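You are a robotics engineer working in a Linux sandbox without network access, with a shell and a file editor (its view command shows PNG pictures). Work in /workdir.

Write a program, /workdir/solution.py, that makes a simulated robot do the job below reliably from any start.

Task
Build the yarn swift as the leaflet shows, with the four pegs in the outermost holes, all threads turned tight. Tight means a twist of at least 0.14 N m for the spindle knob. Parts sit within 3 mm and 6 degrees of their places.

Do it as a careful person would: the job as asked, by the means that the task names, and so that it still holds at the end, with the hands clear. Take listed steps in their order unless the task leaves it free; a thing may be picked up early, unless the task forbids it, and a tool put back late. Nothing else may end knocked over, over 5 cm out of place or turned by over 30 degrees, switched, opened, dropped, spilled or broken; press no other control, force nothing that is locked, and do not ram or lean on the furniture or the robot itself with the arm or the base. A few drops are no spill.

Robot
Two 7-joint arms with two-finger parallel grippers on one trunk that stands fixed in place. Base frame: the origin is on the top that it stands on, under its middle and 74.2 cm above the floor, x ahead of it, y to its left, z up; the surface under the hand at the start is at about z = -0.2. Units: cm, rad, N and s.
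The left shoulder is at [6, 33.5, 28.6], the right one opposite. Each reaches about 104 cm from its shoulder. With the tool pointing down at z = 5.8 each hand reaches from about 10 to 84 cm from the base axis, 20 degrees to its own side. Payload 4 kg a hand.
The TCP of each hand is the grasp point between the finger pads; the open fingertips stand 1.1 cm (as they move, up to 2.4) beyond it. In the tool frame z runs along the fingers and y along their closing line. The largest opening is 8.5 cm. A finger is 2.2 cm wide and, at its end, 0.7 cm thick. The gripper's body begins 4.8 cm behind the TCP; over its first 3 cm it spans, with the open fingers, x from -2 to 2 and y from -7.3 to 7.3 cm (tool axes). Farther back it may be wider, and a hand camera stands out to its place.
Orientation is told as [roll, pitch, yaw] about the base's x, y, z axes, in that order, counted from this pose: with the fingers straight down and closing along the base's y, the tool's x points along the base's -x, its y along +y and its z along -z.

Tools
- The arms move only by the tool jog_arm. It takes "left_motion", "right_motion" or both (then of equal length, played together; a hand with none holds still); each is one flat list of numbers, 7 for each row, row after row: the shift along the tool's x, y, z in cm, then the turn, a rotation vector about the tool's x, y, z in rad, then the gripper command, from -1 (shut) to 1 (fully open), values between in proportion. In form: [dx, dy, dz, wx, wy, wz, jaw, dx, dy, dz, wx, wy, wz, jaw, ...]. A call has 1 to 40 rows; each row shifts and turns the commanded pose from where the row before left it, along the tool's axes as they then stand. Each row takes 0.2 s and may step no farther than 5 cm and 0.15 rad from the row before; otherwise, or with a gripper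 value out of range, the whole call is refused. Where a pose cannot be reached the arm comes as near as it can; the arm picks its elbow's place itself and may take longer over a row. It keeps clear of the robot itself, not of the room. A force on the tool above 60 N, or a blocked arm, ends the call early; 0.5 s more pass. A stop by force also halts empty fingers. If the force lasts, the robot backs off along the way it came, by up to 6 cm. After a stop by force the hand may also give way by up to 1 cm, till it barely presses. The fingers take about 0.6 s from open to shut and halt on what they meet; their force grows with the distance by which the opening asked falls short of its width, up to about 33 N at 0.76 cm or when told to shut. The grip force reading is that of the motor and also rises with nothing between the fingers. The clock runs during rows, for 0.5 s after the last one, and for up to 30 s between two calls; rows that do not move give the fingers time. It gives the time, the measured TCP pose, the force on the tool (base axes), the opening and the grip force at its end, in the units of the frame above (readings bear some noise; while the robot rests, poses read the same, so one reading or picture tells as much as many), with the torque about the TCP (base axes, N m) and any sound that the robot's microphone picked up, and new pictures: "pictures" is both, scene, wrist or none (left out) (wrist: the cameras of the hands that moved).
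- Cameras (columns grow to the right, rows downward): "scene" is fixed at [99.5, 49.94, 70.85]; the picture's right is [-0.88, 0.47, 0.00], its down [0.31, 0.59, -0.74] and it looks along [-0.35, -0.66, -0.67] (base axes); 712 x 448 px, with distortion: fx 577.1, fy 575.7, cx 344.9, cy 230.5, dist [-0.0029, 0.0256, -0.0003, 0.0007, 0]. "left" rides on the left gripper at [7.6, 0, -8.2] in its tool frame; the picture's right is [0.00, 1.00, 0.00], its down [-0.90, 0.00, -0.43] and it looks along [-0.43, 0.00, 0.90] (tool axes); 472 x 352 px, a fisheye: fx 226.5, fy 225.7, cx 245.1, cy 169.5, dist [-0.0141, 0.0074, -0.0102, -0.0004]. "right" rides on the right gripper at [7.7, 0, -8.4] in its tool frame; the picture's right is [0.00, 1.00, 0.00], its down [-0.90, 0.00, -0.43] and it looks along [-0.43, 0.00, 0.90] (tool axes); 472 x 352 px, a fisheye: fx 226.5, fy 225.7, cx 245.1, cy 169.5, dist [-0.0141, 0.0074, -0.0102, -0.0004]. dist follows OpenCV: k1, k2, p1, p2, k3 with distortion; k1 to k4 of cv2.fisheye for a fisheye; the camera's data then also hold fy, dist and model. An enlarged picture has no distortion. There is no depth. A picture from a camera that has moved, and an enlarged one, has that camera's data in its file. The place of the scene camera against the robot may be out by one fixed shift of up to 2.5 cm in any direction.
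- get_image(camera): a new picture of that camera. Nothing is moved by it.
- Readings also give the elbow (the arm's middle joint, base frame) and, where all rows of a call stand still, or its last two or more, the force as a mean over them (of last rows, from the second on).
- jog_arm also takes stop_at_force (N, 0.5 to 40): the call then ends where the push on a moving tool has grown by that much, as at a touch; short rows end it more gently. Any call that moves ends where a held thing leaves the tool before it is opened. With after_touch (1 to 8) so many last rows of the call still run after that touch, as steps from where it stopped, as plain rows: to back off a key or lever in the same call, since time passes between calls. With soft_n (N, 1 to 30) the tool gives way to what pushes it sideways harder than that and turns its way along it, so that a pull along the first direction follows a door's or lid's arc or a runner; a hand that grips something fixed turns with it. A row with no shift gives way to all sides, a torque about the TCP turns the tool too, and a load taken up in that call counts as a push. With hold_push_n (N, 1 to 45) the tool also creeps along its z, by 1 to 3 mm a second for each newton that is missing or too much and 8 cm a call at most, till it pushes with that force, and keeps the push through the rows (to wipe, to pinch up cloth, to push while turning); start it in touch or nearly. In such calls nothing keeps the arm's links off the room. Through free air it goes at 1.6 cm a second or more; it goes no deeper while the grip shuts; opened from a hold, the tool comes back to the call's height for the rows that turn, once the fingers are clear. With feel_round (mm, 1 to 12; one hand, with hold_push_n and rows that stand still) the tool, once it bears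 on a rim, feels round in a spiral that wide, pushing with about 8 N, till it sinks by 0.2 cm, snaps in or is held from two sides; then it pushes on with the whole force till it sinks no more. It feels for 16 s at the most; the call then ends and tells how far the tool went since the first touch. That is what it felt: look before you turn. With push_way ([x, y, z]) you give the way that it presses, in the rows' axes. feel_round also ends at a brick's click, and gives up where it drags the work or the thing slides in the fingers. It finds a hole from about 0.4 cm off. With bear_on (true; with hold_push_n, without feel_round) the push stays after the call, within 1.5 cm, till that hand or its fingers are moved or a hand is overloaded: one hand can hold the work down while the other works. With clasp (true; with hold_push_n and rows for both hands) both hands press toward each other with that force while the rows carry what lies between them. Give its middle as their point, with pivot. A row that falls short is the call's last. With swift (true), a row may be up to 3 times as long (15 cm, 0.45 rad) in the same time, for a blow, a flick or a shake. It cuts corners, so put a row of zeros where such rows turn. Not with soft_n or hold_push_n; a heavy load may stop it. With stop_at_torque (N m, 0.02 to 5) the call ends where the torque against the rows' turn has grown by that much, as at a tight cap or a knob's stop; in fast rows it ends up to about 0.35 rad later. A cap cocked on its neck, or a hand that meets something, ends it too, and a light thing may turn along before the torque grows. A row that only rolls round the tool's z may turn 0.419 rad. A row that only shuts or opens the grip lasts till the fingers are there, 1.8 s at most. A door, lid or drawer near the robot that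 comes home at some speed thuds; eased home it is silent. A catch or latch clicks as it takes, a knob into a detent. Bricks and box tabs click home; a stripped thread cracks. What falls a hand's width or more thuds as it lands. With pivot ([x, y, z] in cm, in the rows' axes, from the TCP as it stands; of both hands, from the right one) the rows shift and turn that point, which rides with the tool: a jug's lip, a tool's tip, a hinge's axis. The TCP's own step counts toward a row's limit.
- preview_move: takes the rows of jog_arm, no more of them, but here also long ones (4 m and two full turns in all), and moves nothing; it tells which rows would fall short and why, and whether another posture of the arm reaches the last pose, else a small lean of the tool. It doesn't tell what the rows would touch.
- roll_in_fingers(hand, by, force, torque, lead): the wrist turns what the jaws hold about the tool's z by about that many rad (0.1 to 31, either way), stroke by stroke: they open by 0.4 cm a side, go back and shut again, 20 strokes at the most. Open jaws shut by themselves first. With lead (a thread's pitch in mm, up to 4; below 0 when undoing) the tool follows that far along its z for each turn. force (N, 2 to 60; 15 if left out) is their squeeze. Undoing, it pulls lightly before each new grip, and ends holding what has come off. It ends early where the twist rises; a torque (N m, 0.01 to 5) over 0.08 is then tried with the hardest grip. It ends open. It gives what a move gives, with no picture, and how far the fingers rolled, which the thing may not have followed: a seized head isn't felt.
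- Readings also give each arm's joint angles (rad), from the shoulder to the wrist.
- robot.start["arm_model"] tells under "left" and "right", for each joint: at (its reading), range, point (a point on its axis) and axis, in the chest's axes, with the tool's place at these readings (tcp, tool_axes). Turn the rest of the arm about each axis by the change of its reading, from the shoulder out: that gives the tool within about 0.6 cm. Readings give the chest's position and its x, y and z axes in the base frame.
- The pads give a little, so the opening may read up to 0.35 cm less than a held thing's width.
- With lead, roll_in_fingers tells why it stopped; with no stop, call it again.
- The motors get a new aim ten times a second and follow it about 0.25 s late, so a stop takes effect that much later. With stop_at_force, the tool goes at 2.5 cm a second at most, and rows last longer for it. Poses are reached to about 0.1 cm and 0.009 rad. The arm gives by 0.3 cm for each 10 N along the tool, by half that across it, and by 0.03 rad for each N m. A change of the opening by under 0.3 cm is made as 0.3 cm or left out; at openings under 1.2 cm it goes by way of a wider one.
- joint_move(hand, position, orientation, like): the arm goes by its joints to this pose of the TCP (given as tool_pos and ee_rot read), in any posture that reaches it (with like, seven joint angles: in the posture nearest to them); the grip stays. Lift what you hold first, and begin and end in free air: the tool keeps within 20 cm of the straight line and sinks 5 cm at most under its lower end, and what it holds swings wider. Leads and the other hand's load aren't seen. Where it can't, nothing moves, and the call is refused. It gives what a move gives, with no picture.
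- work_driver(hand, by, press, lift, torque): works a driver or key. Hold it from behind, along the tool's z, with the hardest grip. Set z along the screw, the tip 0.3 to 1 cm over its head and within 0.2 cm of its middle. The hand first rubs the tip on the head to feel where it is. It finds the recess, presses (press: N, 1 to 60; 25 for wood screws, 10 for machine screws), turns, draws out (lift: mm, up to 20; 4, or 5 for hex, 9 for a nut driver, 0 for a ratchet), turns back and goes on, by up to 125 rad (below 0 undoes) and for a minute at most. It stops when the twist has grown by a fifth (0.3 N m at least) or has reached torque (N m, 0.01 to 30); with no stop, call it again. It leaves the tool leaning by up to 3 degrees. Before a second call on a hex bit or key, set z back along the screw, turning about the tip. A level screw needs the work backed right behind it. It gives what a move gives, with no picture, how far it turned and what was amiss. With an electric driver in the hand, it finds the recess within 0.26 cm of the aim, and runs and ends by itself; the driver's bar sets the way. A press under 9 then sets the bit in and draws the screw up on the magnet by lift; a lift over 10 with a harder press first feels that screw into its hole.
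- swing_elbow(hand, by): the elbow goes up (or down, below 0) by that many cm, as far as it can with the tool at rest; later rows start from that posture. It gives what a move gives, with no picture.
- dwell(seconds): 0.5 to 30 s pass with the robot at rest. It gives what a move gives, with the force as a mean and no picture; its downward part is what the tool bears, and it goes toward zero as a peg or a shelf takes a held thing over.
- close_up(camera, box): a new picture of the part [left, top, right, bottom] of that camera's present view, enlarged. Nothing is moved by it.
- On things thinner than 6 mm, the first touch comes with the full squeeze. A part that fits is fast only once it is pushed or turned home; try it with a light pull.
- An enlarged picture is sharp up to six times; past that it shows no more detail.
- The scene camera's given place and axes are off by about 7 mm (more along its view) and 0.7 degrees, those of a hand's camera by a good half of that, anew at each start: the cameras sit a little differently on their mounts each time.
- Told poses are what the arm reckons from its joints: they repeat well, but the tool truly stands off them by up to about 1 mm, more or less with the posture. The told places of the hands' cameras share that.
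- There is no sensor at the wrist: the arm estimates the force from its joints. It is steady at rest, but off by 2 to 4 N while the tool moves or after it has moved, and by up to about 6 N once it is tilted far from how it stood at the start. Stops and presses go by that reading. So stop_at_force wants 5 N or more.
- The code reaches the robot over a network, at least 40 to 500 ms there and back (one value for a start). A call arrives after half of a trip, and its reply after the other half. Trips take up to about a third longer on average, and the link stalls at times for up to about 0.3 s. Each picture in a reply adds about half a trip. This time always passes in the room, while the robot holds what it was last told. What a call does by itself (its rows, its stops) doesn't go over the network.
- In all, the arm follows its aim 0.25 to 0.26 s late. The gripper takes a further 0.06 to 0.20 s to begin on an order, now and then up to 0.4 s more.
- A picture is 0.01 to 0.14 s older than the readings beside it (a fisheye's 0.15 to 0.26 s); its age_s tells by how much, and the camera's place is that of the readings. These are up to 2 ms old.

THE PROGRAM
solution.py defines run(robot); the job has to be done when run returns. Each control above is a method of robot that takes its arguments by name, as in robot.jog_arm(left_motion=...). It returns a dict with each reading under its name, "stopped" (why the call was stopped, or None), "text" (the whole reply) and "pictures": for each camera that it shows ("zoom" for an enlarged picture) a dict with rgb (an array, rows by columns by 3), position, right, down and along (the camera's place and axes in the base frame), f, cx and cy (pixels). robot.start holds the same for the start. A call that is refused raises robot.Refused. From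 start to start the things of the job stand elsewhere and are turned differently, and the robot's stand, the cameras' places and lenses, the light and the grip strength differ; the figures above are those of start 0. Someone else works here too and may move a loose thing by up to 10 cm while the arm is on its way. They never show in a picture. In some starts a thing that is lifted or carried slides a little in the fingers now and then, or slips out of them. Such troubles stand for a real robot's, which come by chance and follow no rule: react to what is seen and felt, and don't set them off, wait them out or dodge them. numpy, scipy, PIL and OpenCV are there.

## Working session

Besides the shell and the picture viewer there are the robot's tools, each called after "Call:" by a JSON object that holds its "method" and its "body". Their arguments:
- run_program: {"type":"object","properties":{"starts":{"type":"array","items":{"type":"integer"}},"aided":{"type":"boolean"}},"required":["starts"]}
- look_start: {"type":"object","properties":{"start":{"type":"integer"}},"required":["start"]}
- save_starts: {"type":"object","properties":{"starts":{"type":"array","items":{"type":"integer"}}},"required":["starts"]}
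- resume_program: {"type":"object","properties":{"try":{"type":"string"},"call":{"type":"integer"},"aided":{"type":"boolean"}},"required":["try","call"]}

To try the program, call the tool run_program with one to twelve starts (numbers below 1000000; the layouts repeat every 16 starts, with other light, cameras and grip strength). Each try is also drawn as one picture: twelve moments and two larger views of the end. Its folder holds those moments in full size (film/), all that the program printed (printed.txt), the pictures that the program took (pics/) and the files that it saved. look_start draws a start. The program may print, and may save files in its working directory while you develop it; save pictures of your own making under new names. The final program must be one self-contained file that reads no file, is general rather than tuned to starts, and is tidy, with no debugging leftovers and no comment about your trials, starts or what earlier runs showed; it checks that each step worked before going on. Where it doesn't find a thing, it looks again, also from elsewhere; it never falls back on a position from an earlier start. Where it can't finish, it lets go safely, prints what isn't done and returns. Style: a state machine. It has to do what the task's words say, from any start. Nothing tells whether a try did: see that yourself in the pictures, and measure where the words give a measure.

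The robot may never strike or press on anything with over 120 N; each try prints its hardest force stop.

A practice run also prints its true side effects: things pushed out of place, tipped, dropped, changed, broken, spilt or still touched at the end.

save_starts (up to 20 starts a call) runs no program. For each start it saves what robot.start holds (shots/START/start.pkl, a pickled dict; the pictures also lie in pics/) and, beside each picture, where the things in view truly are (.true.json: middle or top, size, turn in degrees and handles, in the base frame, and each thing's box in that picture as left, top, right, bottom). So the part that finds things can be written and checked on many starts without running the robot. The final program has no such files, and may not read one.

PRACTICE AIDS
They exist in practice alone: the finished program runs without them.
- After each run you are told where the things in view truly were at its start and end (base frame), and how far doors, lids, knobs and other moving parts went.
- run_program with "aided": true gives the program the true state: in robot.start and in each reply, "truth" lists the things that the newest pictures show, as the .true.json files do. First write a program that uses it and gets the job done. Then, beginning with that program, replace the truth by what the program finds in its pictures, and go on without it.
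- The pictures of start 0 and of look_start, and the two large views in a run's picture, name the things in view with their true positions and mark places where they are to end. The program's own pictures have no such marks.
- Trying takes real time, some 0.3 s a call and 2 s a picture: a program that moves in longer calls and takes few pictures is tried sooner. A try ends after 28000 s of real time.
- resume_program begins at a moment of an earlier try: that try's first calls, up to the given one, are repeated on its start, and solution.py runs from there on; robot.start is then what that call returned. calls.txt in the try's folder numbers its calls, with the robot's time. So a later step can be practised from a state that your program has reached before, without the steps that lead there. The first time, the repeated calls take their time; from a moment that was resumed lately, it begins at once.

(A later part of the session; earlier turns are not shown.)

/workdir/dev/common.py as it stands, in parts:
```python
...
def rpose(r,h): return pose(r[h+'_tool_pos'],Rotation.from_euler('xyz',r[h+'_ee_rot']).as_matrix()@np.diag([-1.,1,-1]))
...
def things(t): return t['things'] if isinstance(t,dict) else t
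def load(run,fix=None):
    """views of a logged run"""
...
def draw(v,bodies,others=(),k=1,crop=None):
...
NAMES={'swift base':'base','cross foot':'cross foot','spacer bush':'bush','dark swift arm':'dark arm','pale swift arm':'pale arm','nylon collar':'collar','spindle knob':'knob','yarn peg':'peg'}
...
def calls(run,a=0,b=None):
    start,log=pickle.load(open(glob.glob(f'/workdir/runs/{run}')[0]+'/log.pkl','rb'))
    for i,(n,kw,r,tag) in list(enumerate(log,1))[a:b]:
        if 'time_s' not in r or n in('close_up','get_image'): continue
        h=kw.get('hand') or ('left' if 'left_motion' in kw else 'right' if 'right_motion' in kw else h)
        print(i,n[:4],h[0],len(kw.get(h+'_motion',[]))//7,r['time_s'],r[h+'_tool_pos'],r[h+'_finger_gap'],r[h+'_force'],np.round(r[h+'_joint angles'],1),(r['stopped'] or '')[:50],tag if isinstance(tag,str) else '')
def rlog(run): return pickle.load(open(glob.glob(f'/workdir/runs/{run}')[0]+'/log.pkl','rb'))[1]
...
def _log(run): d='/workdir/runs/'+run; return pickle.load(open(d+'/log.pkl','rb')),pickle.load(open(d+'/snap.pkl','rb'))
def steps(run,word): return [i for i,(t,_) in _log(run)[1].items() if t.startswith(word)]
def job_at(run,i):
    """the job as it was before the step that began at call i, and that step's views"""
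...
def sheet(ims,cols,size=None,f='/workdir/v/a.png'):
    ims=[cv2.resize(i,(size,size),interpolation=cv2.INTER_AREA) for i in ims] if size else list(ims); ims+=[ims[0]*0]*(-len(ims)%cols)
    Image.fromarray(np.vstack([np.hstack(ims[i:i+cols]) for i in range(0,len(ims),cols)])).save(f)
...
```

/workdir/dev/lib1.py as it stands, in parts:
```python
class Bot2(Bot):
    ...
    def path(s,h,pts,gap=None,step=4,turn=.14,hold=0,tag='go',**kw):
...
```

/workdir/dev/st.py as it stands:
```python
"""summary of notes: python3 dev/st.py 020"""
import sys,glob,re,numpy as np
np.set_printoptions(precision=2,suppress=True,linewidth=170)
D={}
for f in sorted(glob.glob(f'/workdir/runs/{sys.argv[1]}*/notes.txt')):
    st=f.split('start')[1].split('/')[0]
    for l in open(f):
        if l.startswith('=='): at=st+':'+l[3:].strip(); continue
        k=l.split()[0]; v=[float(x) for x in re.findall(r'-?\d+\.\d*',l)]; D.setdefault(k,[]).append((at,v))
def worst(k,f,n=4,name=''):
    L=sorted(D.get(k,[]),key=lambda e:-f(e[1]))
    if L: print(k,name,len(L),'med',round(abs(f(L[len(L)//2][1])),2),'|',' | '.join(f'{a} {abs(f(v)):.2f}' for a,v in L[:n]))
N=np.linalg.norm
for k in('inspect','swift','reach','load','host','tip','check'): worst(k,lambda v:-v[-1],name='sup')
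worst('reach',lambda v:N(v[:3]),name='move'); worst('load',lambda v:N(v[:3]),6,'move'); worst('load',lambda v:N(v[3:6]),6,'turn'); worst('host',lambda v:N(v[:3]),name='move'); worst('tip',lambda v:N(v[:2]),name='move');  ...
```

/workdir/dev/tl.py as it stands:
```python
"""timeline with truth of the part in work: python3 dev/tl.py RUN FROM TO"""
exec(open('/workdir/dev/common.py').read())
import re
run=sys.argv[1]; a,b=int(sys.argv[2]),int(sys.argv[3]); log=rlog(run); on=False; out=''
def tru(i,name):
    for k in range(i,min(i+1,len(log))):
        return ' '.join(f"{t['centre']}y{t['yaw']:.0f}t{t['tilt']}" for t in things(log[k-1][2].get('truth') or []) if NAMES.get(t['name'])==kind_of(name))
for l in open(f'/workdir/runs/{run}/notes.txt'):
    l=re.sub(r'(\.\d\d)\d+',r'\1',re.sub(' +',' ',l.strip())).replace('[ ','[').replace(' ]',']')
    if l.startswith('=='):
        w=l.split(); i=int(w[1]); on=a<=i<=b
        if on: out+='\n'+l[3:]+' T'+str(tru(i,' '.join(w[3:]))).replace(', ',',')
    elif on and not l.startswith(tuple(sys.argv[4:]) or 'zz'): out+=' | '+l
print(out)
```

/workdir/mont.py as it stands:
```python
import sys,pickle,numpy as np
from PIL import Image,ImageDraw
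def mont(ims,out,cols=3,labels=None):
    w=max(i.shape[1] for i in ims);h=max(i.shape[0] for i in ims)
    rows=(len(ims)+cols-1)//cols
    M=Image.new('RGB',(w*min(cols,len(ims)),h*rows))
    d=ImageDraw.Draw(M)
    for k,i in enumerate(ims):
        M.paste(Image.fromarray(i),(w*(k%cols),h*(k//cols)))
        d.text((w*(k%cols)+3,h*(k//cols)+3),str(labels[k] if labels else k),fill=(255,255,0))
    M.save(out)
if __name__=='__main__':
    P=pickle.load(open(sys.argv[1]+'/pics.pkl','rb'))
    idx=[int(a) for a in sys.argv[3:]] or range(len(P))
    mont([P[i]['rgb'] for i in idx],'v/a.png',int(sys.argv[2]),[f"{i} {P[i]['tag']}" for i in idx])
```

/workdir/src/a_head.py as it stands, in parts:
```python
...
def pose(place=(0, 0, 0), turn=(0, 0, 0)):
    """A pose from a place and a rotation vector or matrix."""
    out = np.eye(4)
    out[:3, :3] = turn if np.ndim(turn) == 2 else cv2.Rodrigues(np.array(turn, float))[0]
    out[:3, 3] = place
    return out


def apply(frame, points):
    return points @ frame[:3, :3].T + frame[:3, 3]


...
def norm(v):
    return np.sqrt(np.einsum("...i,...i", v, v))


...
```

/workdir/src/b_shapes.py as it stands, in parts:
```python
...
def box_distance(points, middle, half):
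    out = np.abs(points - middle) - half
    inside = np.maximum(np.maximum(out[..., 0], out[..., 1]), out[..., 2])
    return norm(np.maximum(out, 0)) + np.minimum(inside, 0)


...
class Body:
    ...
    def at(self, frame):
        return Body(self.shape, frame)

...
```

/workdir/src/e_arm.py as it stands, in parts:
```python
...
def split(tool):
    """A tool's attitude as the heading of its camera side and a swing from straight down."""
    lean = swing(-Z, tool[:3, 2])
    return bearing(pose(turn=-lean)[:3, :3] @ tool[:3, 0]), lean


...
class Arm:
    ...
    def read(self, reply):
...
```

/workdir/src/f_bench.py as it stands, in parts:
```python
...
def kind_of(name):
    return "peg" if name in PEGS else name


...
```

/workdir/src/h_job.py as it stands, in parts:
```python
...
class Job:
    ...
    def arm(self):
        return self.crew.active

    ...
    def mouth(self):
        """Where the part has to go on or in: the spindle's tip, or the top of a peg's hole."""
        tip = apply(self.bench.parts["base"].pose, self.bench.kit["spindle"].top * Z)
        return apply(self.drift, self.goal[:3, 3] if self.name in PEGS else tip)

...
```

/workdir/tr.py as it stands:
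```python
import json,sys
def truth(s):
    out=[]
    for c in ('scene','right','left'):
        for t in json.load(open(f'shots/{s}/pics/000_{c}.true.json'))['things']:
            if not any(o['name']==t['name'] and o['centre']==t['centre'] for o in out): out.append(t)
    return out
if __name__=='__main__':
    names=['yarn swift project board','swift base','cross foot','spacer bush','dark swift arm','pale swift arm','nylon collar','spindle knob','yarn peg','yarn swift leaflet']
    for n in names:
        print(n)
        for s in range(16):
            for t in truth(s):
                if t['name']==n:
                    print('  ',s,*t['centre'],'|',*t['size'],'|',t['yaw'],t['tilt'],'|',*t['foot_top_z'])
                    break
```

```bash
cd /workdir && python3 dev/tl.py 024_start12 278 422 | cut -c1-900 | sed 's/T\[.*t[0-9]* |/|/'; grep -h torque runs/024_*/notes.txt | awk '$2>0.1{printf "%s ",$2}'
```

```text
278 screw_on knob | stroke -2.34 -2.05 [0.12 0.02 0.45] 3.08 | torque 0.12 | stroke 2.04 1.58 [0.13 -0.09 -0.33] 3.12 | torque -0.16 | stroke -2.41 -2.06 [-0.00 0.01 -0.43] 3.15 | torque 0.03 | stroke -2.41 -2.03 [-0.00 0.01 -0.70] 3.15 | torque 0.01 | stroke -2.41 -2.02 [0.01 0.02 -0.59] 3.15 | torque 0.0 | stroke -2.4 -1.98 [-0.10 -0.12 -0.56] 3.15 | torque 0.04 | stroke -2.4 -1.98 [-0.02 -0.07 -0.44] 3.15 | torque 0.03 | stroke -2.41 -1.97 [0.03 0.03 -0.72] 3.15 | torque 0.02 | stroke 0.96 0.8 [0.54 0.09 -0.52] 3.08 | torque 0.23 | swift base [56.36 24.38 0.43] -37.3 0.31 | swift dark arm [56.27 24.23 0.43] 4.2 0.44
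344 check knob | host [-0.09 -0.15 0.13] [0. 0. 0.00] 0.58 | check [0.01 0.03 -0.05] 1.0 0.46
348 choose knob | swift base [56.15 24.14 0.43] 0.2 0.42 | swift dark arm [56.26 24.24 0.43] -0.2 0.44 | inspect peg 1 [45.63 45.02 6.06] 0.0 -> [45.70 44.92 6.23] 0.0 0.4 | plan peg 1 left True 0.0 [45.46 44.85 8.62] [59.94 7.87 12.95]
356 reach peg 1 | reach [-0.00 0.04 -0.] 0.52
358 grip peg 1 T[65.4,45.3,6.1]y91t0 [58.9,45.2,6.1]y91t0 [52.3,45.1,6.1]y91t0 [45.7,45.0,6.1]y91t0
362 align peg 1 | load [-0.05 0.06 0.14] [0.00 0.00 0.] 0.45 | load [-0.04 0.08 0.15] [0.00 0.00 0.] 0.47 | load [-0.04 0.07 0.14] [0.00 0.00 0.] 0.43 | host [0.04 0.11 0.11] [0. -0. 0.00] 0.64
366 enter peg 1 | enter depth 0.85 [0.05 -0.02] [0.2 0.2 0.5] | load [0.00 -0. 0.02] [0. -0.00 0.] 0.55 | net depth 0.68
370 lower peg 1 | lower [0.02 -0.03 -0.04] [0.4 1. 0.9]
372 check peg 1 | host [0.02 0.15 0.05] [0. -0. -0.00] 0.63 | check [0.05 -0.07 0.04] 1.0 0.55
377 choose peg 1 | swift base [56.15 24.17 0.43] 0.1 0.4 | swift dark arm [56.25 24.23 0.43] -0.2 0.48 | inspect peg 2 [52.19 45.10 6.06] 0.0 -> [52.28 45.04 6.29] 0.0 0.5 | plan peg 2 left True 0.4 [51.90 45.67 8.61] [39.03 20.40 12.88]
385 reach peg 2 | reach [-0.02 -0.04 -0.] 0.48
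387 grip peg 2 T[65.4,45.3,6.1]y91t0 [58.9,45.2,6.1]y91t0 [52.3,45.1,6.1]y91t0 [60.3,7.9,10.6]y44t0
391 align peg 2 | load [0.93 -0.02 0.31] [-0.01 0.18 -0.] 0.13 | load [-1.08 0.08 0.17] [-0.01 -0.20 -0.00] 0.18 | load [-0.87 0.08 -0.23] [0.00 -0.16 0.00] 0.17 | host [0.12 0.12 0.19] [0. -0. -0.] 0.74
395 enter peg 2 | enter depth 0.92 [-0.02 0.01] [-0.2 0.4 -0.1] | load [0.05 0.01 -0.34] [0.00 -0.02 0.00] 0.15 | net depth 0.16
399 lift_off peg 2 T[65.4,45.3,6.1]y91t0 [58.9,45.2,6.1]y91t0 [38.4,20.8,11.0]y118t11 [60.3,7.8,10.6]y44t0
400 align peg 2 | load [-0.89 0.06 -0.16] [0.00 -0.19 0.00] 0.17 | load [-0.93 0.11 -0.04] [-0.00 -0.13 -0.00] 0.17 | load [-1.04 0.08 0.12] [-0.02 -0.22 -0.00] 0.17 | host [0.10 0.14 0.17] [0. -0. -0.00] 0.75
404 enter peg 2 | enter depth 0.89 [0.02 -0.03] [0.9 1.7 -0.9] | load [-0.09 -0.16 -0.01] [0.01 -0.07 0.00] 0.14 | net depth 0.18
408 lift_off peg 2 T[65.4,45.3,6.1]y91t0 [58.9,45.2,6.1]y91t0 [38.4,20.8,11.0]y117t12 [60.3,7.8,10.6]y43t0
409 align peg 2 | load [-0.73 0.06 -0.38] [-0.00 -0.05 -0.00] 0.18 | load [0.70 -0.13 -0.10] [0.00 0.14 -0.00] 0.14 | load [-0.39 0.05 -1.06] [0.00 -0.11 0.00] 0.19 | host [0.10 0.15 0.14] [0. 0. -0.00] 0.76
413 enter peg 2 | enter depth 0.91 [0.01 -0.00] [-0.5 0.7 0.7] | load [-0.07 -0.15 -0.13] [0.01 -0.01 0.00] 0.13 | net depth 0.17
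417 lift_off peg 2 | SETBACK it doesn't go on in this grip
418 recover peg 2 T[65.4,45.3,6.1]y91t0 [58.9,45.2,6.1]y91t0 [38.4,20.8,13.1]y117t12 [60.3,7.9,10.6]y43t0
418 replan peg 2 | swift base [56.29 24.35 0.43] 0.2 0.47 | swift dark arm [56.28 24.26 0.43] -0.3 0.47
422 align peg 2 | load [0.69 -0.08 0.00] [0.00 0.15 0.] 0.16 | load [-0.85 0.08 -0.10] [-0.01 -0.02 -0.00] 0.17 | load [-0.84 0.09 -0.12] [-0.01 -0.02 -0.00] 0.17 | host [-0.01 -0.07 0.10] [0. 0. -0.00] 0.76
0.15 0.23 0.12 0.23 0.16 0.33 0.23 0.17 0.24 0.19 0.21 0.12 0.22 0.19 0.21 0.35 0.36 0.14 0.41 0.13 0.27 
```

```bash
cd /workdir && python3 - <<'EOF'
exec(open('dev/common.py').read())
ims=[]
j,V=job_at('024_start12',391)
j2,V2=job_at('024_start12',395)
host=j.bench.host(j.name,j.goal).at(j2.drift)
for v in V+V2:
    ims.append(draw(v,[host,j2.arm.load.at(v.tool@j2.arm.load.pose)]))
    print([(t['name'],t['centre'],t['yaw'],t['tilt']) for t in v.truth if 'peg' in t['name'] or 'pale' in t['name']], j2.arm.load.at(v.tool@j2.arm.load.pose).middle)
print(j2.mouth(), j.bench.parts['pale arm'].middle, host.middle, j.bench.scale)
sheet(ims,3)
EOF
```

```text
[('pale swift arm', [56.4, 24.3, 5.9], -166.0, 0), ('yarn peg', [65.4, 45.3, 6.1], 91.0, 0), ('yarn peg', [58.9, 45.2, 6.1], 91.0, 0), ('yarn peg', [39.3, 24.5, 13.0], 118.0, 11), ('yarn peg', [60.3, 7.9, 10.6], 44.0, 0)] [40.843 24.035 13.272]
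[('pale swift arm', [56.4, 24.3, 5.9], -166.0, 0), ('yarn peg', [65.4, 45.3, 6.1], 91.0, 0), ('yarn peg', [58.9, 45.2, 6.1], 91.0, 0), ('yarn peg', [37.0, 16.8, 12.9], 118.0, 12), ('yarn peg', [60.3, 7.9, 10.6], 44.0, 0)] [38.553 16.387 13.176]
[('pale swift arm', [56.3, 24.3, 6.0], -167.0, 4), ('yarn peg', [65.4, 45.3, 6.1], 91.0, 0), ('yarn peg', [58.9, 45.2, 6.1], 91.0, 0), ('yarn peg', [38.4, 20.8, 11.0], 118.0, 11), ('yarn peg', [60.3, 7.8, 10.6], 44.0, 0)] [39.845 20.331 11.342]
[39.872 20.316  7.008] [56.155 24.172  5.877] [56.279 24.288  6.07 ] 0.9378247158976948
```

View /workdir/v/a.png

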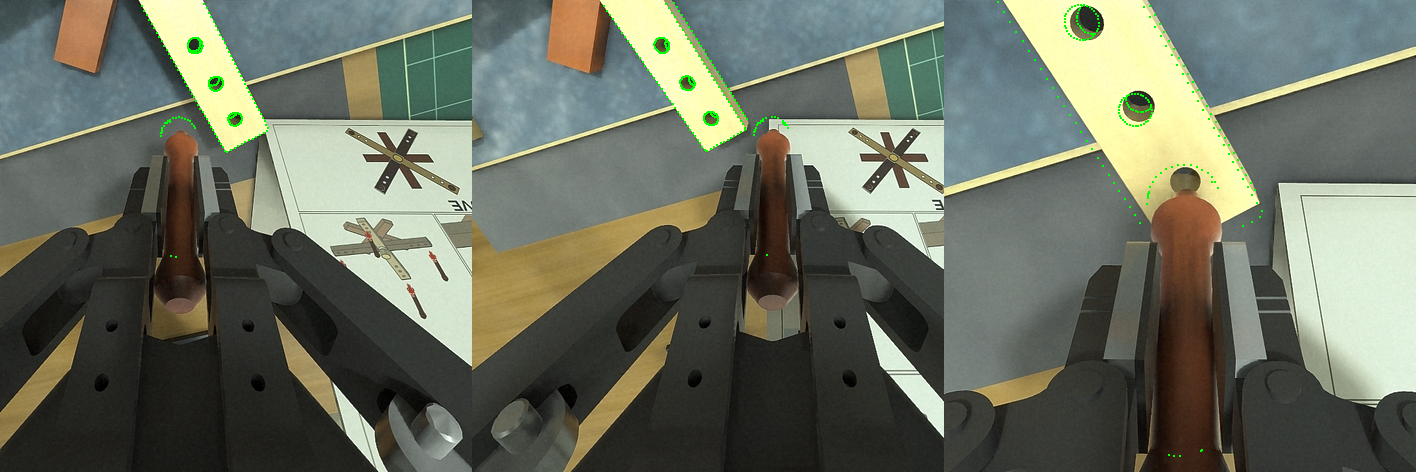

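```bash
cd /workdir && cat > dev/t25.py <<'EOF'
"""true middle of the held part in the tool frame, whenever it changes: python3 dev/t25.py runs..."""
exec(open('dev/common.py').read())
import os
for d in sys.argv[1:]:
  run=os.path.basename(d); S=_log(run)[1]; log=_log(run)[0][1]; keys=sorted(S); last=None
  for i,(n,kw,r,tag) in enumerate(log):
    k=max(x for x in keys if x<=i); s=S[k][1]; st=tag.split()[0]
    if st=='reach': last=None
    if st not in('grip','align','lay_down','enter','lift_off','replan') or 'left_tool_pos' not in r or not s: continue
    h=s['active']; tool=rpose(r,h); T=[t for t in things(r.get('truth') or []) if NAMES.get(t['name'])==kind_of(s['name'])]
    if not T or kw.get(h+'_motion',[1])[-1]>-1: continue
    t=min(T,key=lambda t:norm(t['centre']-tool[:3,3])); p=apply(inverse(tool),np.array(t['centre'])); v=np.r_[p,t['tilt']/15]
    if last is not None and norm(v-last)>.3: print(run[4:],i,tag,'by',(p-last[:3]).round(1),'tilt',round(last[3]*15),'>',t['tilt'],'gap',g,'>',r[h+'_finger_gap'])
    last=v; g=r[h+'_finger_gap']
EOF
python3 dev/t25.py runs/024_* runs/023_* | grep -v "lay_down" | head -70
```

```text
start12 173 align dark arm by [-0.2 -0.   0.5] tilt 0 > 5 gap 3.34 > 3.34
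start12 186 align dark arm by [-0.4 -0.   0.7] tilt 1 > 8 gap 3.34 > 3.34
start12 188 enter dark arm by [ 0. -0. -0.] tilt 8 > 1 gap 3.34 > 3.34
start12 390 grip peg 2 by [-1.6  0.1 -0.2] tilt 0 > 11 gap 1.6 > 1.41
start12 418 replan peg 2 by [0. 0. 0.] tilt 12 > 23 gap 1.41 > 1.41
start12 422 align peg 2 by [-0.  0.  0.] tilt 23 > 11 gap 1.37 > 1.37
start12 449 replan peg 2 by [ 0.1 -0.   0. ] tilt 12 > 23 gap 1.37 > 1.37
start12 453 align peg 2 by [ 0. -0.  0.] tilt 23 > 11 gap 1.37 > 1.37
start12 480 replan peg 2 by [-0.  -0.1  0. ] tilt 12 > 23 gap 1.41 > 1.41
start12 484 align peg 2 by [-0.   0.   0.1] tilt 23 > 12 gap 1.41 > 1.41
start13 120 align bush by [-0. -0.  0.] tilt 90 > 179 gap 2.96 > 2.96
start14 164 align pale arm by [-0.4 -0.1  0.3] tilt 0 > 3 gap 3.4 > 3.4
start35 74 align cross foot by [-0.1  0.1  0.3] tilt 0 > 2 gap 3.37 > 3.37
start35 76 align cross foot by [-0.2  0.   0.3] tilt 2 > 5 gap 3.37 > 3.37
start35 80 enter cross foot by [-0.2 -0.   0.3] tilt 2 > 5 gap 3.37 > 3.37
start4 75 align cross foot by [-5.4  1.6  4.9] tilt 0 > 0 gap 3.44 > 0.0
start4 175 align dark arm by [-0.2  0.   0.5] tilt 0 > 4 gap 3.44 > 3.44
start4 204 align pale arm by [1.2 3.2 8.6] tilt 0 > 0 gap 3.44 > 0.0
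start42 162 align pale arm by [1.5 3.2 6.2] tilt 0 > 0 gap 3.36 > 0.0
start47 76 align cross foot by [-0.1  0.   0.5] tilt 0 > 5 gap 3.56 > 3.56
start47 80 enter cross foot by [ 0.1 -0.   0.1] tilt 5 > 0 gap 3.56 > 3.56
start47 413 grip peg 4 by [-1.7  0.   1.6] tilt 0 > 16 gap 1.64 > 0.0
start12 171 align dark arm by [-0.3 -0.1  0.5] tilt 0 > 5 gap 3.34 > 3.34
start12 199 align pale arm by [-0.   0.1  1.5] tilt 0 > 8 gap 3.34 > 3.34
start12 203 enter pale arm by [-0.  0.  0.] tilt 8 > 0 gap 3.34 > 3.34
start13 106 align bush by [-0.  -0.1 -0. ] tilt 90 > 180 gap 2.96 > 2.96
start2 98 align cross foot by [-0.1  0.1  0.3] tilt 0 > 3 gap 3.4 > 3.4
start3 166 enter pale arm by [-0.1  0.   0.4] tilt 1 > 4 gap 3.36 > 3.36
start7 149 align dark arm by [-0.1 -0.1  0.4] tilt 0 > 2 gap 3.35 > 3.35
start8 105 align cross foot by [-0.1 -0.   0.2] tilt 0 > 3 gap 3.35 > 3.35
```

```bash
cd /workdir && cat > dev/t26.py <<'EOF'
exec(open('dev/common.py').read())
import os
for d in sys.argv[1:]:
  run=os.path.basename(d); S=_log(run)[1]; log=_log(run)[0][1]; out=[]
  for i in steps(run,'grip peg'):
    s=S[i][1]; h=s['active']; g=inverse(s['parts'][s['name']])@s['plan']['pick']; lean=np.arcsin(g[2,0])
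    out.append(f"l{lean:.2f} z{g[2,3]:.1f} "+'/'.join(str(log[i+k][2].get(h+'_finger_gap')) for k in(2,3,4)))
  print(run[4:],round(s['scale']*1.4,2),' | '.join(out))
EOF
python3 dev/t26.py runs/024_*; python3 - <<'EOF'
exec(open('/workdir/dev/common.py').read())
calls('024_start12',386,392); calls('024_start47',409,415)
for run,a in(('024_start12',388),('024_start47',411)):
  for e in rlog(run)[a:a+4]: print([(t['centre'],t['tilt']) for t in things(e[2]['truth']) if 'peg' in t['name'] and t['centre'][2]<10.5], e[2].get('left_grip_force'))
EOF
```

```text
start10 1.31 l0.35 z6.0 1.4/1.4/1.4 | l0.15 z6.1 1.56/1.56/1.56 | l0.15 z6.1 1.56/1.56/1.56 | l0.15 z6.1 1.48/1.48/1.48
start12 1.31 l0.15 z6.1 1.52/1.52/1.52 | l0.15 z6.1 1.6/1.41/1.41
start13 1.3 l0.15 z6.1 1.48/1.48/1.48 | l0.15 z6.1 1.48/1.48/1.48 | l0.15 z6.1 1.52/1.52/1.52 | l0.15 z6.1 1.4/1.4/1.4
start14 1.32 l0.15 z6.2 1.5/1.5/1.5 | l0.15 z6.2 1.53/1.53/1.53 | l0.15 z6.2 1.5/1.5/1.5 | l0.15 z6.2 1.5/1.5/1.5
start15 1.39 l0.15 z6.4 1.63/1.63/1.63 | l0.15 z6.4 1.63/1.63/1.63 | l0.15 z6.4 1.63/1.63/1.63 | l0.15 z6.4 1.63/1.63/1.63
start34 1.32 l0.15 z6.2 1.47/1.47/1.47 | l0.15 z6.2 1.47/1.47/1.47 | l0.15 z6.2 1.47/1.47/1.47 | l0.15 z6.2 1.47/1.47/1.47
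start35 1.31 l0.15 z6.1 1.48/1.48/1.48 | l0.15 z6.1 1.48/1.48/1.48 | l0.15 z6.1 1.48/1.48/1.48 | l0.15 z6.1 1.48/1.48/1.48
start4 1.34 l0.15 z6.2 1.6/1.6/1.6 | l0.15 z6.2 1.6/1.6/1.6 | l0.15 z6.2 1.6/1.6/1.6 | l0.15 z6.2 1.6/1.6/1.6
start42 1.3 l0.35 z6.0 1.28/1.28/1.28 | l0.15 z6.1 1.48/1.48/1.48 | l0.15 z6.1 1.56/1.56/1.56 | l0.15 z6.1 1.48/1.48/1.48
start47 1.39 l0.15 z6.4 1.64/1.67/1.67 | l0.15 z6.4 1.64/1.64/1.64 | l0.15 z6.4 1.64/1.64/1.64 | l0.15 z6.4 1.64/0.0/3.01
start5 1.36 l0.15 z6.3 1.52/1.52/1.52 | l0.15 z6.3 1.52/1.52/1.52 | l0.15 z6.3 1.52/1.52/1.52 | l0.15 z6.3 1.52/1.52/1.52
start6 1.35 l0.35 z6.2 1.44/1.44/1.44 | l0.15 z6.3 1.6/1.6/1.6 | l0.15 z6.3 1.6/1.6/1.6 | l0.15 z6.3 1.6/1.6/1.6
388 jog_ l 2 774.0 [51.89, 45.64, 15.64] 2.96 [0.3, -0.8, -0.1] [-0.7  0.6 -0.5  1.7  0.1  0.9  1.2]  grip peg 2
389 jog_ l 18 778.2 [51.86, 45.64, 8.7] 2.96 [-1.1, 1.6, -1.1] [-0.6  0.7 -0.4  1.7  0.2  0.7  1.2]  grip peg 2
390 jog_ l 1 779.4 [51.86, 45.64, 8.7] 1.6 [-1.1, 1.7, -1.1] [-0.6  0.7 -0.4  1.7  0.2  0.7  1.2]  grip peg 2
391 jog_ l 6 781.2 [51.93, 45.63, 10.82] 1.41 [-0.7, 0.8, -1.2] [-0.6  0.7 -0.4  1.7  0.2  0.8  1.2]  grip peg 2
392 jog_ l 17 785.2 [40.14, 24.25, 15.59] 1.41 [0.4, 1.0, -2.2] [ 0.1  0.2 -0.2  2.2  0.1  0.6 -0. ]  align peg 2
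411 jog_ l 2 850.5 [62.53, 43.61, 16.13] 3.01 [1.1, -0.2, 0.6] [-0.2  0.6 -0.   1.4 -0.   0.9  0.1]  grip peg 4
412 jog_ l 18 854.7 [62.55, 43.66, 8.82] 3.01 [1.6, 0.1, 3.0] [-0.2  0.7 -0.   1.5  0.   0.7  0.1]  grip peg 4
413 jog_ l 1 855.9 [62.55, 43.66, 8.82] 1.64 [1.6, 0.1, 3.0] [-0.2  0.7 -0.   1.5  0.   0.7  0.1]  grip peg 4
414 jog_ l 6 857.6 [62.61, 43.64, 11.08] 0.0 [1.0, -0.6, -0.7] [-0.2  0.7 -0.   1.5  0.   0.8  0.1] stopped in row 6 (left hand): the held thing left  grip peg 4
415 jog_ l 1 858.8 [62.6, 43.65, 11.06] 3.01 [0.9, -0.4, -0.8] [-0.2  0.7 -0.   1.5  0.   0.8  0.1]  recover peg 4
[([65.4, 45.3, 6.1], 0), ([58.9, 45.2, 6.1], 0), ([52.3, 45.1, 6.1], 0)] 0.0
[([65.4, 45.3, 6.1], 0), ([58.9, 45.2, 6.1], 0), ([52.3, 45.1, 6.1], 0)] 31.4
[([65.4, 45.3, 6.1], 0), ([58.9, 45.2, 6.1], 0), ([51.5, 46.4, 8.2], 11)] 31.7
[([65.4, 45.3, 6.1], 0), ([58.9, 45.2, 6.1], 0)] 31.2
[([62.6, 43.8, 6.3], 0)] 0.1
[([62.6, 43.8, 6.4], 0)] 39.6
[([61.2, 43.6, 6.8], 16)] 32.8
[([61.2, 43.6, 6.8], 16)] 0.0
```

```bash
cd /workdir && cat dev/t21.py; python3 - <<'EOF'
exec(open('/workdir/dev/common.py').read())
for i,(n,kw,r,tag) in list(enumerate(rlog('024_start12'),1))[276:340]:
    if 'left_force' in r and (i<293 or i>326): print(i,n[:4],len(kw.get('left_motion',[]))//7,r['time_s'],r['left_tool_pos'],r['left_finger_gap'],r['left_force'],r['left_moment'],round(r['left_joint angles'][6],2),(r['stopped'] or '')[:70])
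EOF
```

```text
exec(open('dev/common.py').read())
for run in sys.argv[2:]:
    out=[]
    for i,(n,kw,r,tag) in enumerate(rlog(run),1):
        if not tag.startswith('screw') or n!='jog_arm': continue
        h='left' if 'left_motion' in kw else 'right'; T=tdict(r); rows=np.reshape(kw[h+'_motion'],(-1,7))
        if abs(rows[:,5].sum())>.3: out.append(f"{i} {h[0]} {len(rows)}r {rows[:,5].sum():.1f} t{r['time_s']} q7 {r[h+'_joint angles'][6]:.2f} {r[h+'_tool_pos']} F{r[h+'_force'][2]} M{r[h+'_moment'][2]} "+' '.join(f"{T[k]['yaw']} {T[k]['centre']}" for k in('knob','base') if k in T)+' '+(r['stopped'] or '')[11:18])
    print(run,*out[-int(sys.argv[1]):],sep='\n')
277 jog_ 2 493.7 [55.77, 24.28, 12.48] 3.08 [0.1, -0.3, -0.9] [0.0, -0.03, -0.01] 0.18 
278 jog_ 10 496.5 [55.73, 24.3, 11.45] 3.08 [-0.9, 0.8, 0.3] [0.16, -0.29, 0.21] 0.2 stopped in row 10 (left hand): the force on the tool changed by as muc
279 jog_ 20 501.1 [55.9, 24.27, 11.4] 3.08 [-4.3, 1.8, 5.4] [-0.1, -0.2, -0.04] 1.96 
280 jog_ 7 503.1 [55.91, 24.25, 11.39] 3.08 [-3.5, 1.1, 6.7] [0.13, -0.01, 0.16] 2.05 
281 dwel 0 504.7 [55.91, 24.25, 11.39] 3.08 [-3.3, 1.1, 6.8] [0.13, -0.02, 0.15] 2.05 
282 jog_ 1 506.1 [55.89, 24.25, 11.4] 4.71 [0.3, 0.0, -1.0] [0.01, 0.1, 0.03] 2.05 
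283 dwel 0 507.7 [55.88, 24.25, 11.39] 4.71 [0.3, 0.0, -1.1] [0.0, 0.11, 0.03] 2.05 
284 jog_ 35 515.3 [55.94, 24.13, 10.64] 4.71 [-1.1, 0.3, 0.0] [-0.14, -0.23, -0.01] -1.79 
285 jog_ 1 517.0 [55.92, 24.15, 10.61] 3.12 [0.0, 0.0, -0.5] [0.12, -0.15, -0.03] -1.79 
286 jog_ 5 518.6 [55.92, 24.14, 10.61] 3.12 [-3.4, 0.4, 4.9] [0.08, -0.23, 0.08] -1.68 
287 jog_ 7 520.6 [55.92, 24.13, 10.6] 3.12 [-2.7, 0.2, 8.2] [-0.08, 0.07, -0.12] -1.58 
288 dwel 0 522.1 [55.92, 24.13, 10.6] 3.12 [-2.6, 0.1, 8.2] [-0.09, 0.07, -0.12] -1.58 
289 jog_ 1 523.8 [55.92, 24.13, 10.61] 4.67 [1.4, -0.5, 0.9] [0.12, 0.03, 0.04] -1.58 
290 dwel 0 525.4 [55.91, 24.13, 10.6] 4.67 [1.4, -0.5, 0.9] [0.12, 0.04, 0.04] -1.58 
291 jog_ 3 526.5 [55.75, 24.31, 10.56] 4.67 [-1.0, 1.3, -1.5] [-0.17, -0.19, -0.03] -1.79 
292 jog_ 1 528.6 [55.72, 24.23, 10.58] 3.15 [-0.8, 0.3, -0.9] [-0.02, -0.14, -0.06] -1.79 
327 jog_ 1 656.0 [55.81, 24.13, 10.28] 3.15 [0.4, -1.1, 0.4] [0.09, -0.04, 0.05] -1.89 
328 jog_ 38 664.6 [55.8, 24.25, 10.21] 3.15 [-3.2, -0.1, 5.5] [-0.31, -0.24, -0.39] 1.87 
329 jog_ 7 666.6 [55.82, 24.25, 10.21] 3.15 [-3.2, -1.0, 8.8] [-0.15, -0.12, -0.07] 1.97 
330 dwel 0 668.2 [55.82, 24.26, 10.21] 3.15 [-3.1, -0.9, 8.8] [-0.15, -0.12, -0.08] 1.97 
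331 jog_ 1 669.8 [55.81, 24.26, 10.2] 4.67 [-0.5, 0.7, 0.5] [-0.18, -0.2, -0.1] 1.97 
332 dwel 0 671.4 [55.82, 24.26, 10.21] 4.67 [-0.6, 0.7, 0.5] [-0.18, -0.21, -0.1] 1.97 
333 jog_ 35 679.0 [55.81, 24.39, 10.46] 4.67 [0.1, 0.2, -0.5] [0.09, -0.16, 0.02] -1.91 
334 jog_ 1 680.7 [55.79, 24.37, 10.48] 3.15 [-1.9, -0.8, 0.0] [0.05, -0.25, 0.18] -1.91 
335 jog_ 38 684.6 [56.2, 24.35, 10.4] 3.08 [-0.6, 0.8, -1.0] [0.01, -0.16, -0.15] -0.89 stopped in row 13 (left hand): the torque grew by the amount asked; th
336 jog_ 7 686.6 [56.33, 24.32, 10.41] 3.08 [-1.9, 0.3, 7.7] [-0.06, 0.0, 0.19] -0.8 
337 dwel 0 688.2 [56.33, 24.32, 10.41] 3.08 [-2.0, 0.2, 7.8] [-0.06, -0.02, 0.18] -0.8 
338 jog_ 1 689.6 [56.33, 24.32, 10.4] 4.71 [-0.6, -0.1, -0.6] [-0.09, -0.19, -0.05] -0.8 
339 dwel 0 691.2 [56.33, 24.31, 10.4] 4.71 [-0.6, -0.2, -0.6] [-0.08, -0.18, -0.05] -0.8 
340 jog_ 2 692.2 [56.18, 24.31, 13.44] 4.71 [0.5, -0.2, 0.1] [-0.1, 0.18, -0.04] -0.8 
```

```bash
cd /workdir && ls dev runs | tr '\n' ' '; grep -l "open(" dev/x*.py 2>/dev/null | head; du -sh runs; df -h . | tail -1; python3 dev/tl.py 024_start13 95 125 swift | cut -c1-420
```

```text
dev: cal.pkl common.py e1.py e2.py e3.py e4.py e5.py e6.py e7.py e8.py ed.py lib0.py lib1.py mock.py snap.py st.py t1.py t10.py t11.py t12.py t13.py t14.py t15.py t16.py t17.py t18.py t19.py t2.py t20.py t21.py t22.py t23.py t24.py t25.py t26.py t3.py t4.py t5.py t6.py t7.py t8.py t9.py tail.py tl.py  runs: 002_start4 003_start14 004_start14 005_start14 006_start14 007_start14 008_start14 009_start14 010_start14 011_start14 012_start14 014_start0 014_start10 014_start12 014_start9 015_start17 015_start18 015_start21 015_start23 015_start24 015_start27 015_start29 015_start41 016_start11 016_start27 017_start27 018_start32 018_start33 018_start37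 018_start39 018_start40 018_start43 018_start44 018_start45 019_start32 019_start33 019_start37 019_start40 019_start44 019_start45 020_start14 020_start4 020_start5 021_start5 022_start5 023_start0 023_start1 023_start10 023_start11 023_start12 023_start13 023_start2 023_start3 023_start6 023_start7 023_start8 023_start9 024_start10 024_start12 024_start13 024_start14 024_start15 024_start34 024_start35 024_start4 024_start42 024_start47 024_start5 024_start6 4.8G	runs
/dev/vda        252G  7.0G   75G   9% /

100 reach bush T[75.4,-10.2,1.0]y-83t90 | reach [-0.02 0.02 -0.] 0.42
103 grip bush T[75.4,-10.2,1.0]y-83t90 | SETBACK the fingers didn't get down to it
105 recover bush T[75.4,-10.2,1.0]y-83t90
105 choose bush T[75.4,-10.2,1.0]y-83t90 | inspect bush [75.49 -10.14 0.93] 0.42 -> [75.47 -10.18 0.72] 1.58 0.51 | plan bush left True 3.6 [73.90 -10.37 2.31] [58.91 17.42 5.25]
114 reach bush T[75.4,-10.2,1.0]y-83t90 | reach [0.15 0.07 0.] 0.5
116 grip bush T[75.4,-10.2,1.0]y-83t90
120 align bush T[75.4,-10.1,1.4]y-83t90 | load [-0.03 0.04 -0.14] [-0.00 0.01 0.00] 0.59 | load [-0.03 0.04 -0.12] [-0.00 0.01 0.00] 0.66 | load [-0.03 0.04 -0.13] [-0.00 0.01 0.00] 0.62 | host [-0.06 -0.13 -0.12] [0. 0. -0.00] 0.61 | tip [-0.00 -0.01 0.00]
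124 enter bush T[54.8,18.3,11.6]y40t179 | enter depth 1.01 [-0.00 0.02] [-0.2 0.8 0.8] | load [0.01 0.01 -0.01] [-0.00 0.00 0.] 0.7 | net depth 0.98
```

```bash
cd /workdir && python3 - <<'EOF'
exec(open('/workdir/dev/common.py').read())
calls('024_start13',102,106); calls('024_start13',116,120)
S=_log('024_start13')[1]
for i in(103,116): print(S[i][1]['plan']['pick'][:3], S[i][1]['parts']['bush'][:3,2:].T)
print(rlog('024_start13')[104][2]['text'][:300]); print(S[103][1]['board'][:3,3])
EOF
grep -n "inspect bush\|plan bush" runs/024_start13/notes.txt; python3 dev/st.py 024 | tail -30
```

```text
104 jog_ l 2 222.1 [73.55, -10.41, 6.1] 4.52 [-2.0, 2.6, -0.5] [ 1.2  1.4  1.   1.2 -0.   0.3 -1.3]  grip bush
105 jog_ l 12 225.1 [73.58, -10.7, 2.62] 4.52 [-2.2, 3.1, 1.0] [ 1.2  1.5  1.   1.1 -0.   0.3 -1.3]  grip bush
106 jog_ l 2 226.1 [73.6, -10.41, 5.5] 4.52 [-2.1, 1.8, 0.6] [ 1.2  1.4  1.   1.1 -0.   0.3 -1.3]  choose bush
117 jog_ l 2 242.7 [74.05, -10.27, 5.88] 4.52 [-3.1, 2.0, 0.3] [ 1.2  1.4  0.9  1.1  0.1  0.4 -1.4]  grip bush
118 jog_ l 11 245.5 [74.07, -10.27, 2.36] 4.52 [-0.7, 1.3, 0.6] [ 1.2  1.4  0.9  1.1  0.1  0.4 -1.4]  grip bush
119 jog_ l 1 247.0 [74.12, -10.26, 2.38] 2.96 [-1.7, 1.8, 1.2] [ 1.2  1.4  0.9  1.1  0.1  0.4 -1.4]  grip bush
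120 jog_ l 3 248.2 [74.06, -10.24, 2.83] 2.96 [-1.3, 2.0, -1.3] [ 1.2  1.4  0.9  1.1  0.1  0.4 -1.4]  grip bush
[[  0.524   0.112   0.844  73.649]
 [  0.059  -0.994   0.095 -10.356]
 [  0.85   -0.     -0.528   2.086]] [[  0.994   0.112  -0.006]
 [ 74.203 -10.294   0.941]]
[[  0.53    0.123   0.839  74.058]
 [  0.066  -0.992   0.104 -10.301]
 [  0.845  -0.     -0.534   2.312]] [[  0.992   0.123  -0.013]
 [ 74.338 -10.266   0.74 ]]
time_s: 225.1
left_tool_pos: [73.58, -10.7, 2.62]
left_ee_rot: [0.019, 1.018, -3.016]
left_force: [-2.2, 3.1, 1.0]
left_mean force: [-2.46, 3.14, 0.99]
left_moment: [-0.35, -0.36, -0.53]
left_finger_gap: 4.52
left_grip_force: 0.1
left_joint angles: [1.244, 1.452, 0.998, 1.126, -0.03, 0.319, -1.333]

[57.491  1.922  0.496]
12:inspect bush [ 75.475 -10.202   1.007] 0.4 -> [ 75.515 -10.185   0.968] 1.57 0.55
38:inspect bush [ 75.515 -10.185   0.968] 0.55 -> [ 75.523 -10.176   0.934] 1.58 0.58
39:plan bush left True 3.4 [ 73.68  -10.394   2.086] [58.136 14.943  5.511]
47:inspect bush [ 75.494 -10.149   0.934] 0.42 -> [ 75.476 -10.181   0.723] 1.58 0.51
48:plan bush left True 3.6 [ 73.908 -10.374   2.312] [58.915 17.424  5.25 ]
inspect sup 303 med 0.51 | 47:930 choose peg 4 0.05 | 47:504 choose peg 4 0.06 | 47:563 choose peg 4 0.06 | 47:724 choose peg 4 0.06
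swift sup 299 med 0.45 | 4:312 screw_on knob 0.21 | 4:448 choose peg 1 0.21 | 4:477 choose peg 2 0.21 | 4:506 choose peg 3 0.22
reach sup 136 med 0.58 | 6:68 reach cross foot 0.19 | 14:187 reach collar 0.32 | 14:70 reach cross foot 0.39 | 15:333 reach peg 1 0.39
load sup 532 med 0.53 | 12:462 align peg 2 0.10 | 12:457 enter peg 2 0.12 | 12:488 enter peg 2 0.12 | 12:506 enter peg 2 0.12
host sup 249 med 0.58 | 14:174 check pale arm 0.33 | 15:133 align dark arm 0.38 | 15:114 check bush 0.39 | 35:162 align pale arm 0.39
tip sup 75 med 0.01 | 47:135 align dark arm 0.07 | 10:163 align pale arm 0.05 | 15:133 align dark arm 0.05 | 6:177 align pale arm 0.05
check sup 116 med 0.53 | 47:395 check peg 3 0.33 | 14:145 check dark arm 0.36 | 34:184 check dark arm 0.39 | 47:309 check knob 0.40
reach move 136 med 0.06 | 6:68 reach cross foot 0.50 | 6:170 reach pale arm 0.28 | 6:111 reach bush 0.21 | 42:206 reach collar 0.20
load move 532 med 0.11 | 12:409 align peg 2 1.14 | 12:440 align peg 2 1.11 | 12:391 align peg 2 1.10 | 12:400 align peg 2 1.05 | 12:453 align peg 2 1.05 | 12:502 align peg 2 1.00
load turn 532 med 0.01 | 12:400 align peg 2 0.23 | 12:431 align peg 2 0.21 | 12:391 align peg 2 0.21 | 12:462 align peg 2 0.21 | 12:400 align peg 2 0.20 | 12:453 align peg 2 0.19
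host move 249 med 0.16 | 12:471 align peg 2 0.65 | 4:520 align peg 4 0.44 | 4:433 align peg 1 0.43 | 47:395 check peg 3 0.43
tip move 75 med 0.02 | 12:213 align pale arm 0.07 | 15:133 align dark arm 0.07 | 47:164 align pale arm 0.05 | 35:104 align bush 0.05
check dz 116 med 0.04 | 14:174 check pale arm 0.27 | 14:145 check dark arm 0.17 | 42:84 check cross foot 0.15 | 47:395 check peg 3 0.14
net  120 med 0.87 | 12:435 enter peg 2 0.13 | 12:488 enter peg 2 0.14 | 12:444 enter peg 2 0.15 | 12:457 enter peg 2 0.15
```

```bash
cd /workdir && cat > dev/t27.py <<'EOF'
"""clearance of the arms' links (axis distance) to the leaflet, and between the arms"""
exec(open('dev/common.py').read())
import os
for d in sys.argv[1:]:
  run=os.path.basename(d); start,log=_log(run)[0]; L=[t for t in truth(int(run.split('start')[1])%16) if 'leaflet' in t['name']][0]
  F=inverse(pose(L['centre'],Z*np.radians(L['yaw']))); out=[]; both=[]
  for i,(n,kw,r,tag) in enumerate(log,1):
    if 'left_elbow' not in r: continue
    A=[]
    for h,sg in(('left',1),('right',-1)):
      tool=rpose(r,h); w=apply(tool,-31*Z); e=np.array(r[h+'_elbow']); P=np.vstack([np.linspace((6,33*sg,28.6),e,20),np.linspace(e,w,20),np.linspace(w,apply(tool,-8*Z),10)]); A.append(P)
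      out.append((round(box_distance(apply(F,P),0,np.array(L['size'])/2).min(),1),i,tag,h[0],e.round(),w.round()))
    both.append((round(norm(A[0][:,None]-A[1]).min(),1),i,tag))
  print(run[4:],L['size'],round(L['centre'][2]+L['size'][2]/2,1),*min(out,key=lambda x:x[0]),'| arms',*min(both))
EOF
python3 dev/t27.py runs/024_*; python3 - <<'EOF'
exec(open('/workdir/dev/common.py').read())
print(rlog('024_start13')[104][2]['text'][300:])
print([ (lambda L:(L['centre'],L['size'][2]))([t for t in truth(s) if 'leaflet' in t['name']][0]) for s in range(16)])
EOF
```

```text
start10 [38.9, 17.9, 24.6] 23.9 3.3 39 take_stock board r [ 14. -28.  70.] [ 33. -23.  45.] | arms 34.0 77 align cross foot
start12 [40.4, 18.5, 25.5] 25.1 -0.1 394 align peg 2 l [16. 30. 69.] [33. 18. 46.] | arms 27.7 1 survey board
start13 [42.8, 19.6, 27.0] 26.6 -0.1 105 grip bush l [20. -6. 33.] [ 47. -13.  19.] | arms 29.6 80 align cross foot
start14 [43.7, 20.0, 27.6] 27.4 1.4 41 take_stock board r [ 13. -30.  70.] [ 33. -30.  46.] | arms 30.0 352 grip peg 1
start15 [42.8, 19.6, 27.0] 26.4 7.5 37 take_stock board r [ 19. -36.  69.] [ 35. -22.  46.] | arms 27.3 77 align cross foot
start34 [40.6, 18.6, 25.7] 24.9 5.3 417 check peg 2 l [17. 29. 69.] [33. 11. 48.] | arms 35.5 120 reach bush
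start35 [44.4, 20.4, 28.0] 27.1 2.9 362 check peg 1 l [18. 29. 69.] [34. 12. 48.] | arms 24.6 77 align cross foot
start4 [38.9, 17.8, 24.6] 24.3 8.4 105 lower cross foot r [22. -0. 49.] [40. 20. 33.] | arms 27.1 99 align cross foot
start42 [38.9, 17.9, 24.6] 23.9 3.4 39 take_stock board r [ 14. -28.  70.] [ 33. -23.  45.] | arms 33.6 77 align cross foot
start47 [42.8, 19.6, 27.0] 26.4 7.0 114 lower bush r [ 41. -21.  48.] [52.  3. 32.] | arms 27.6 79 align cross foot
start5 [42.4, 19.4, 26.8] 26.2 4.0 394 check peg 2 l [14. 29. 70.] [32. 14. 49.] | arms 37.0 1 survey board
start6 [38.9, 17.9, 24.6] 23.8 5.9 39 take_stock board r [ 13. -29.  70.] [ 32. -25.  45.] | arms 31.6 91 align cross foot
left_elbow: [20.21, -6.4, 33.11]
right_tool_pos: [45.99, -49.96, 35.52]
right_ee_rot: [0.002, 0.003, -2.541]
right_force: [0.1, -0.5, -0.2]
right_mean force: [0.12, -0.26, -0.28]
right_moment: [0.07, -0.16, 0.03]
right_finger_gap: 8.52
right_grip_force: 0.0
right_joint angles: [-0.579, 0.302, -0.248, 1.353, 0.072, 1.492, 0.937]
right_elbow: [16.11, -40.21, 68.8]
left joints allow a turn about the tool's z of: [5.236, -2.443]
the left upper arm leant on something, up to 34 N
chest position: [0.0, 0.0, 28.58]
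chest axes: [[1.0, 0.0, 0.0002], [0.0, 1.0, 0.0002], [-0.0002, -0.0002, 1.0]]
hardest press of base, trunk or arm so far: 36 N
[([24.7, -30.4, 12.9], 26.2), ([23.3, -4.4, 12.8], 27.0), ([22.7, -3.9, 12.0], 25.7), ([25.7, -4.8, 13.1], 28.0), ([18.9, -5.5, 12.0], 24.6), ([23.0, -2.9, 12.8], 26.8), ([24.3, -4.3, 11.5], 24.6), ([26.5, -22.2, 13.4], 27.4), ([27.4, -16.8, 12.7], 27.1), ([36.3, -39.8, 12.5], 25.3), ([27.9, -21.3, 11.6], 24.6), ([25.9, -23.8, 12.3], 26.3), ([22.1, 0.6, 12.3], 25.5), ([22.1, -4.1, 13.1], 27.0), ([27.7, -31.4, 13.6], 27.6), ([19.3, -4.1, 12.9], 27.0)]
```

```bash
cd /workdir && cat > dev/t28.py <<'EOF'
"""unusual lines in the replies"""
import pickle,re,sys,os
from collections import defaultdict
K=defaultdict(list)
for d in sys.argv[1:]:
  start,log=pickle.load(open(d+'/log.pkl','rb')); seen=set()
  for i,(n,kw,r,tag) in enumerate(log,1):
    if n in('get_image','close_up'): continue
    for l in r['text'].split('\n'):
      if re.match(r'(left|right)_|time_s|chest|.* joints allow',l) or l in seen and 'hardest' in l: continue
      seen.add(l); K[re.sub(r'-?[\d.]+|left|right','#',l)[:130]].append(f"{os.path.basename(d).replace('_start',':')}@{i} {tag}"+(' '+re.findall(r'[\d.]+ N',l)[0] if ' N' in l and re.findall(r'[\d.]+ N',l) else ''))
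for k,v in K.items(): print(len(v),k,'::',' | '.join(v[:8]))
EOF
python3 dev/t28.py runs/024_* runs/023_*
```

```text
67 stopped in row # (# hand): the force on the tool changed by as much as was asked; the commanded pose now lies on the row's line, a :: 024:10@249 enter knob | 024:12@182 lower dark arm | 024:12@183 lower dark arm | 024:12@222 lower pale arm | 024:12@278 enter knob | 024:12@512 set_down peg 2 | 024:13@285 enter knob | 024:13@293 enter knob
66 stopped in row # (# hand): the torque grew by the amount asked; the commanded pose is now the measured one :: 024:10@250 screw_on knob | 024:10@257 screw_on knob | 024:10@264 screw_on knob | 024:10@292 screw_on knob | 024:10@306 screw_on knob | 024:10@313 screw_on knob | 024:10@327 screw_on knob | 024:10@341 screw_on knob
11 the # upper arm leant on something, up to # N :: 024:13@105 grip bush 34 N | 024:13@106 choose bush 34 N | 024:13@118 grip bush 10 N | 024:13@119 grip bush 9 N | 024:13@120 grip bush 9 N | 023:8@72 grip cross foot 25 N | 023:8@73 choose cross foot 27 N | 023:8@84 grip cross foot 21 N
1 hardest press of base, trunk or arm so far: # N :: 024:13@105 grip bush 36 N
4 stopped in row # (# hand): the held thing # the tool; the commanded pose is now the measured one :: 024:4@76 align cross foot | 024:4@205 align pale arm | 024:42@163 align pale arm | 024:47@414 grip peg 4
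18 # hand out of reach, approached as far as the arm can: row # (row #: joint # at its end (# is at the shoulder); short by # cm and  :: 023:10@133 align dark arm | 023:10@142 align dark arm | 023:10@164 align dark arm | 023:10@173 align dark arm | 023:10@195 align dark arm | 023:10@204 align dark arm | 023:10@226 align dark arm | 023:10@235 align dark arm
1 heard: thud :: 023:11@10 survey board
```

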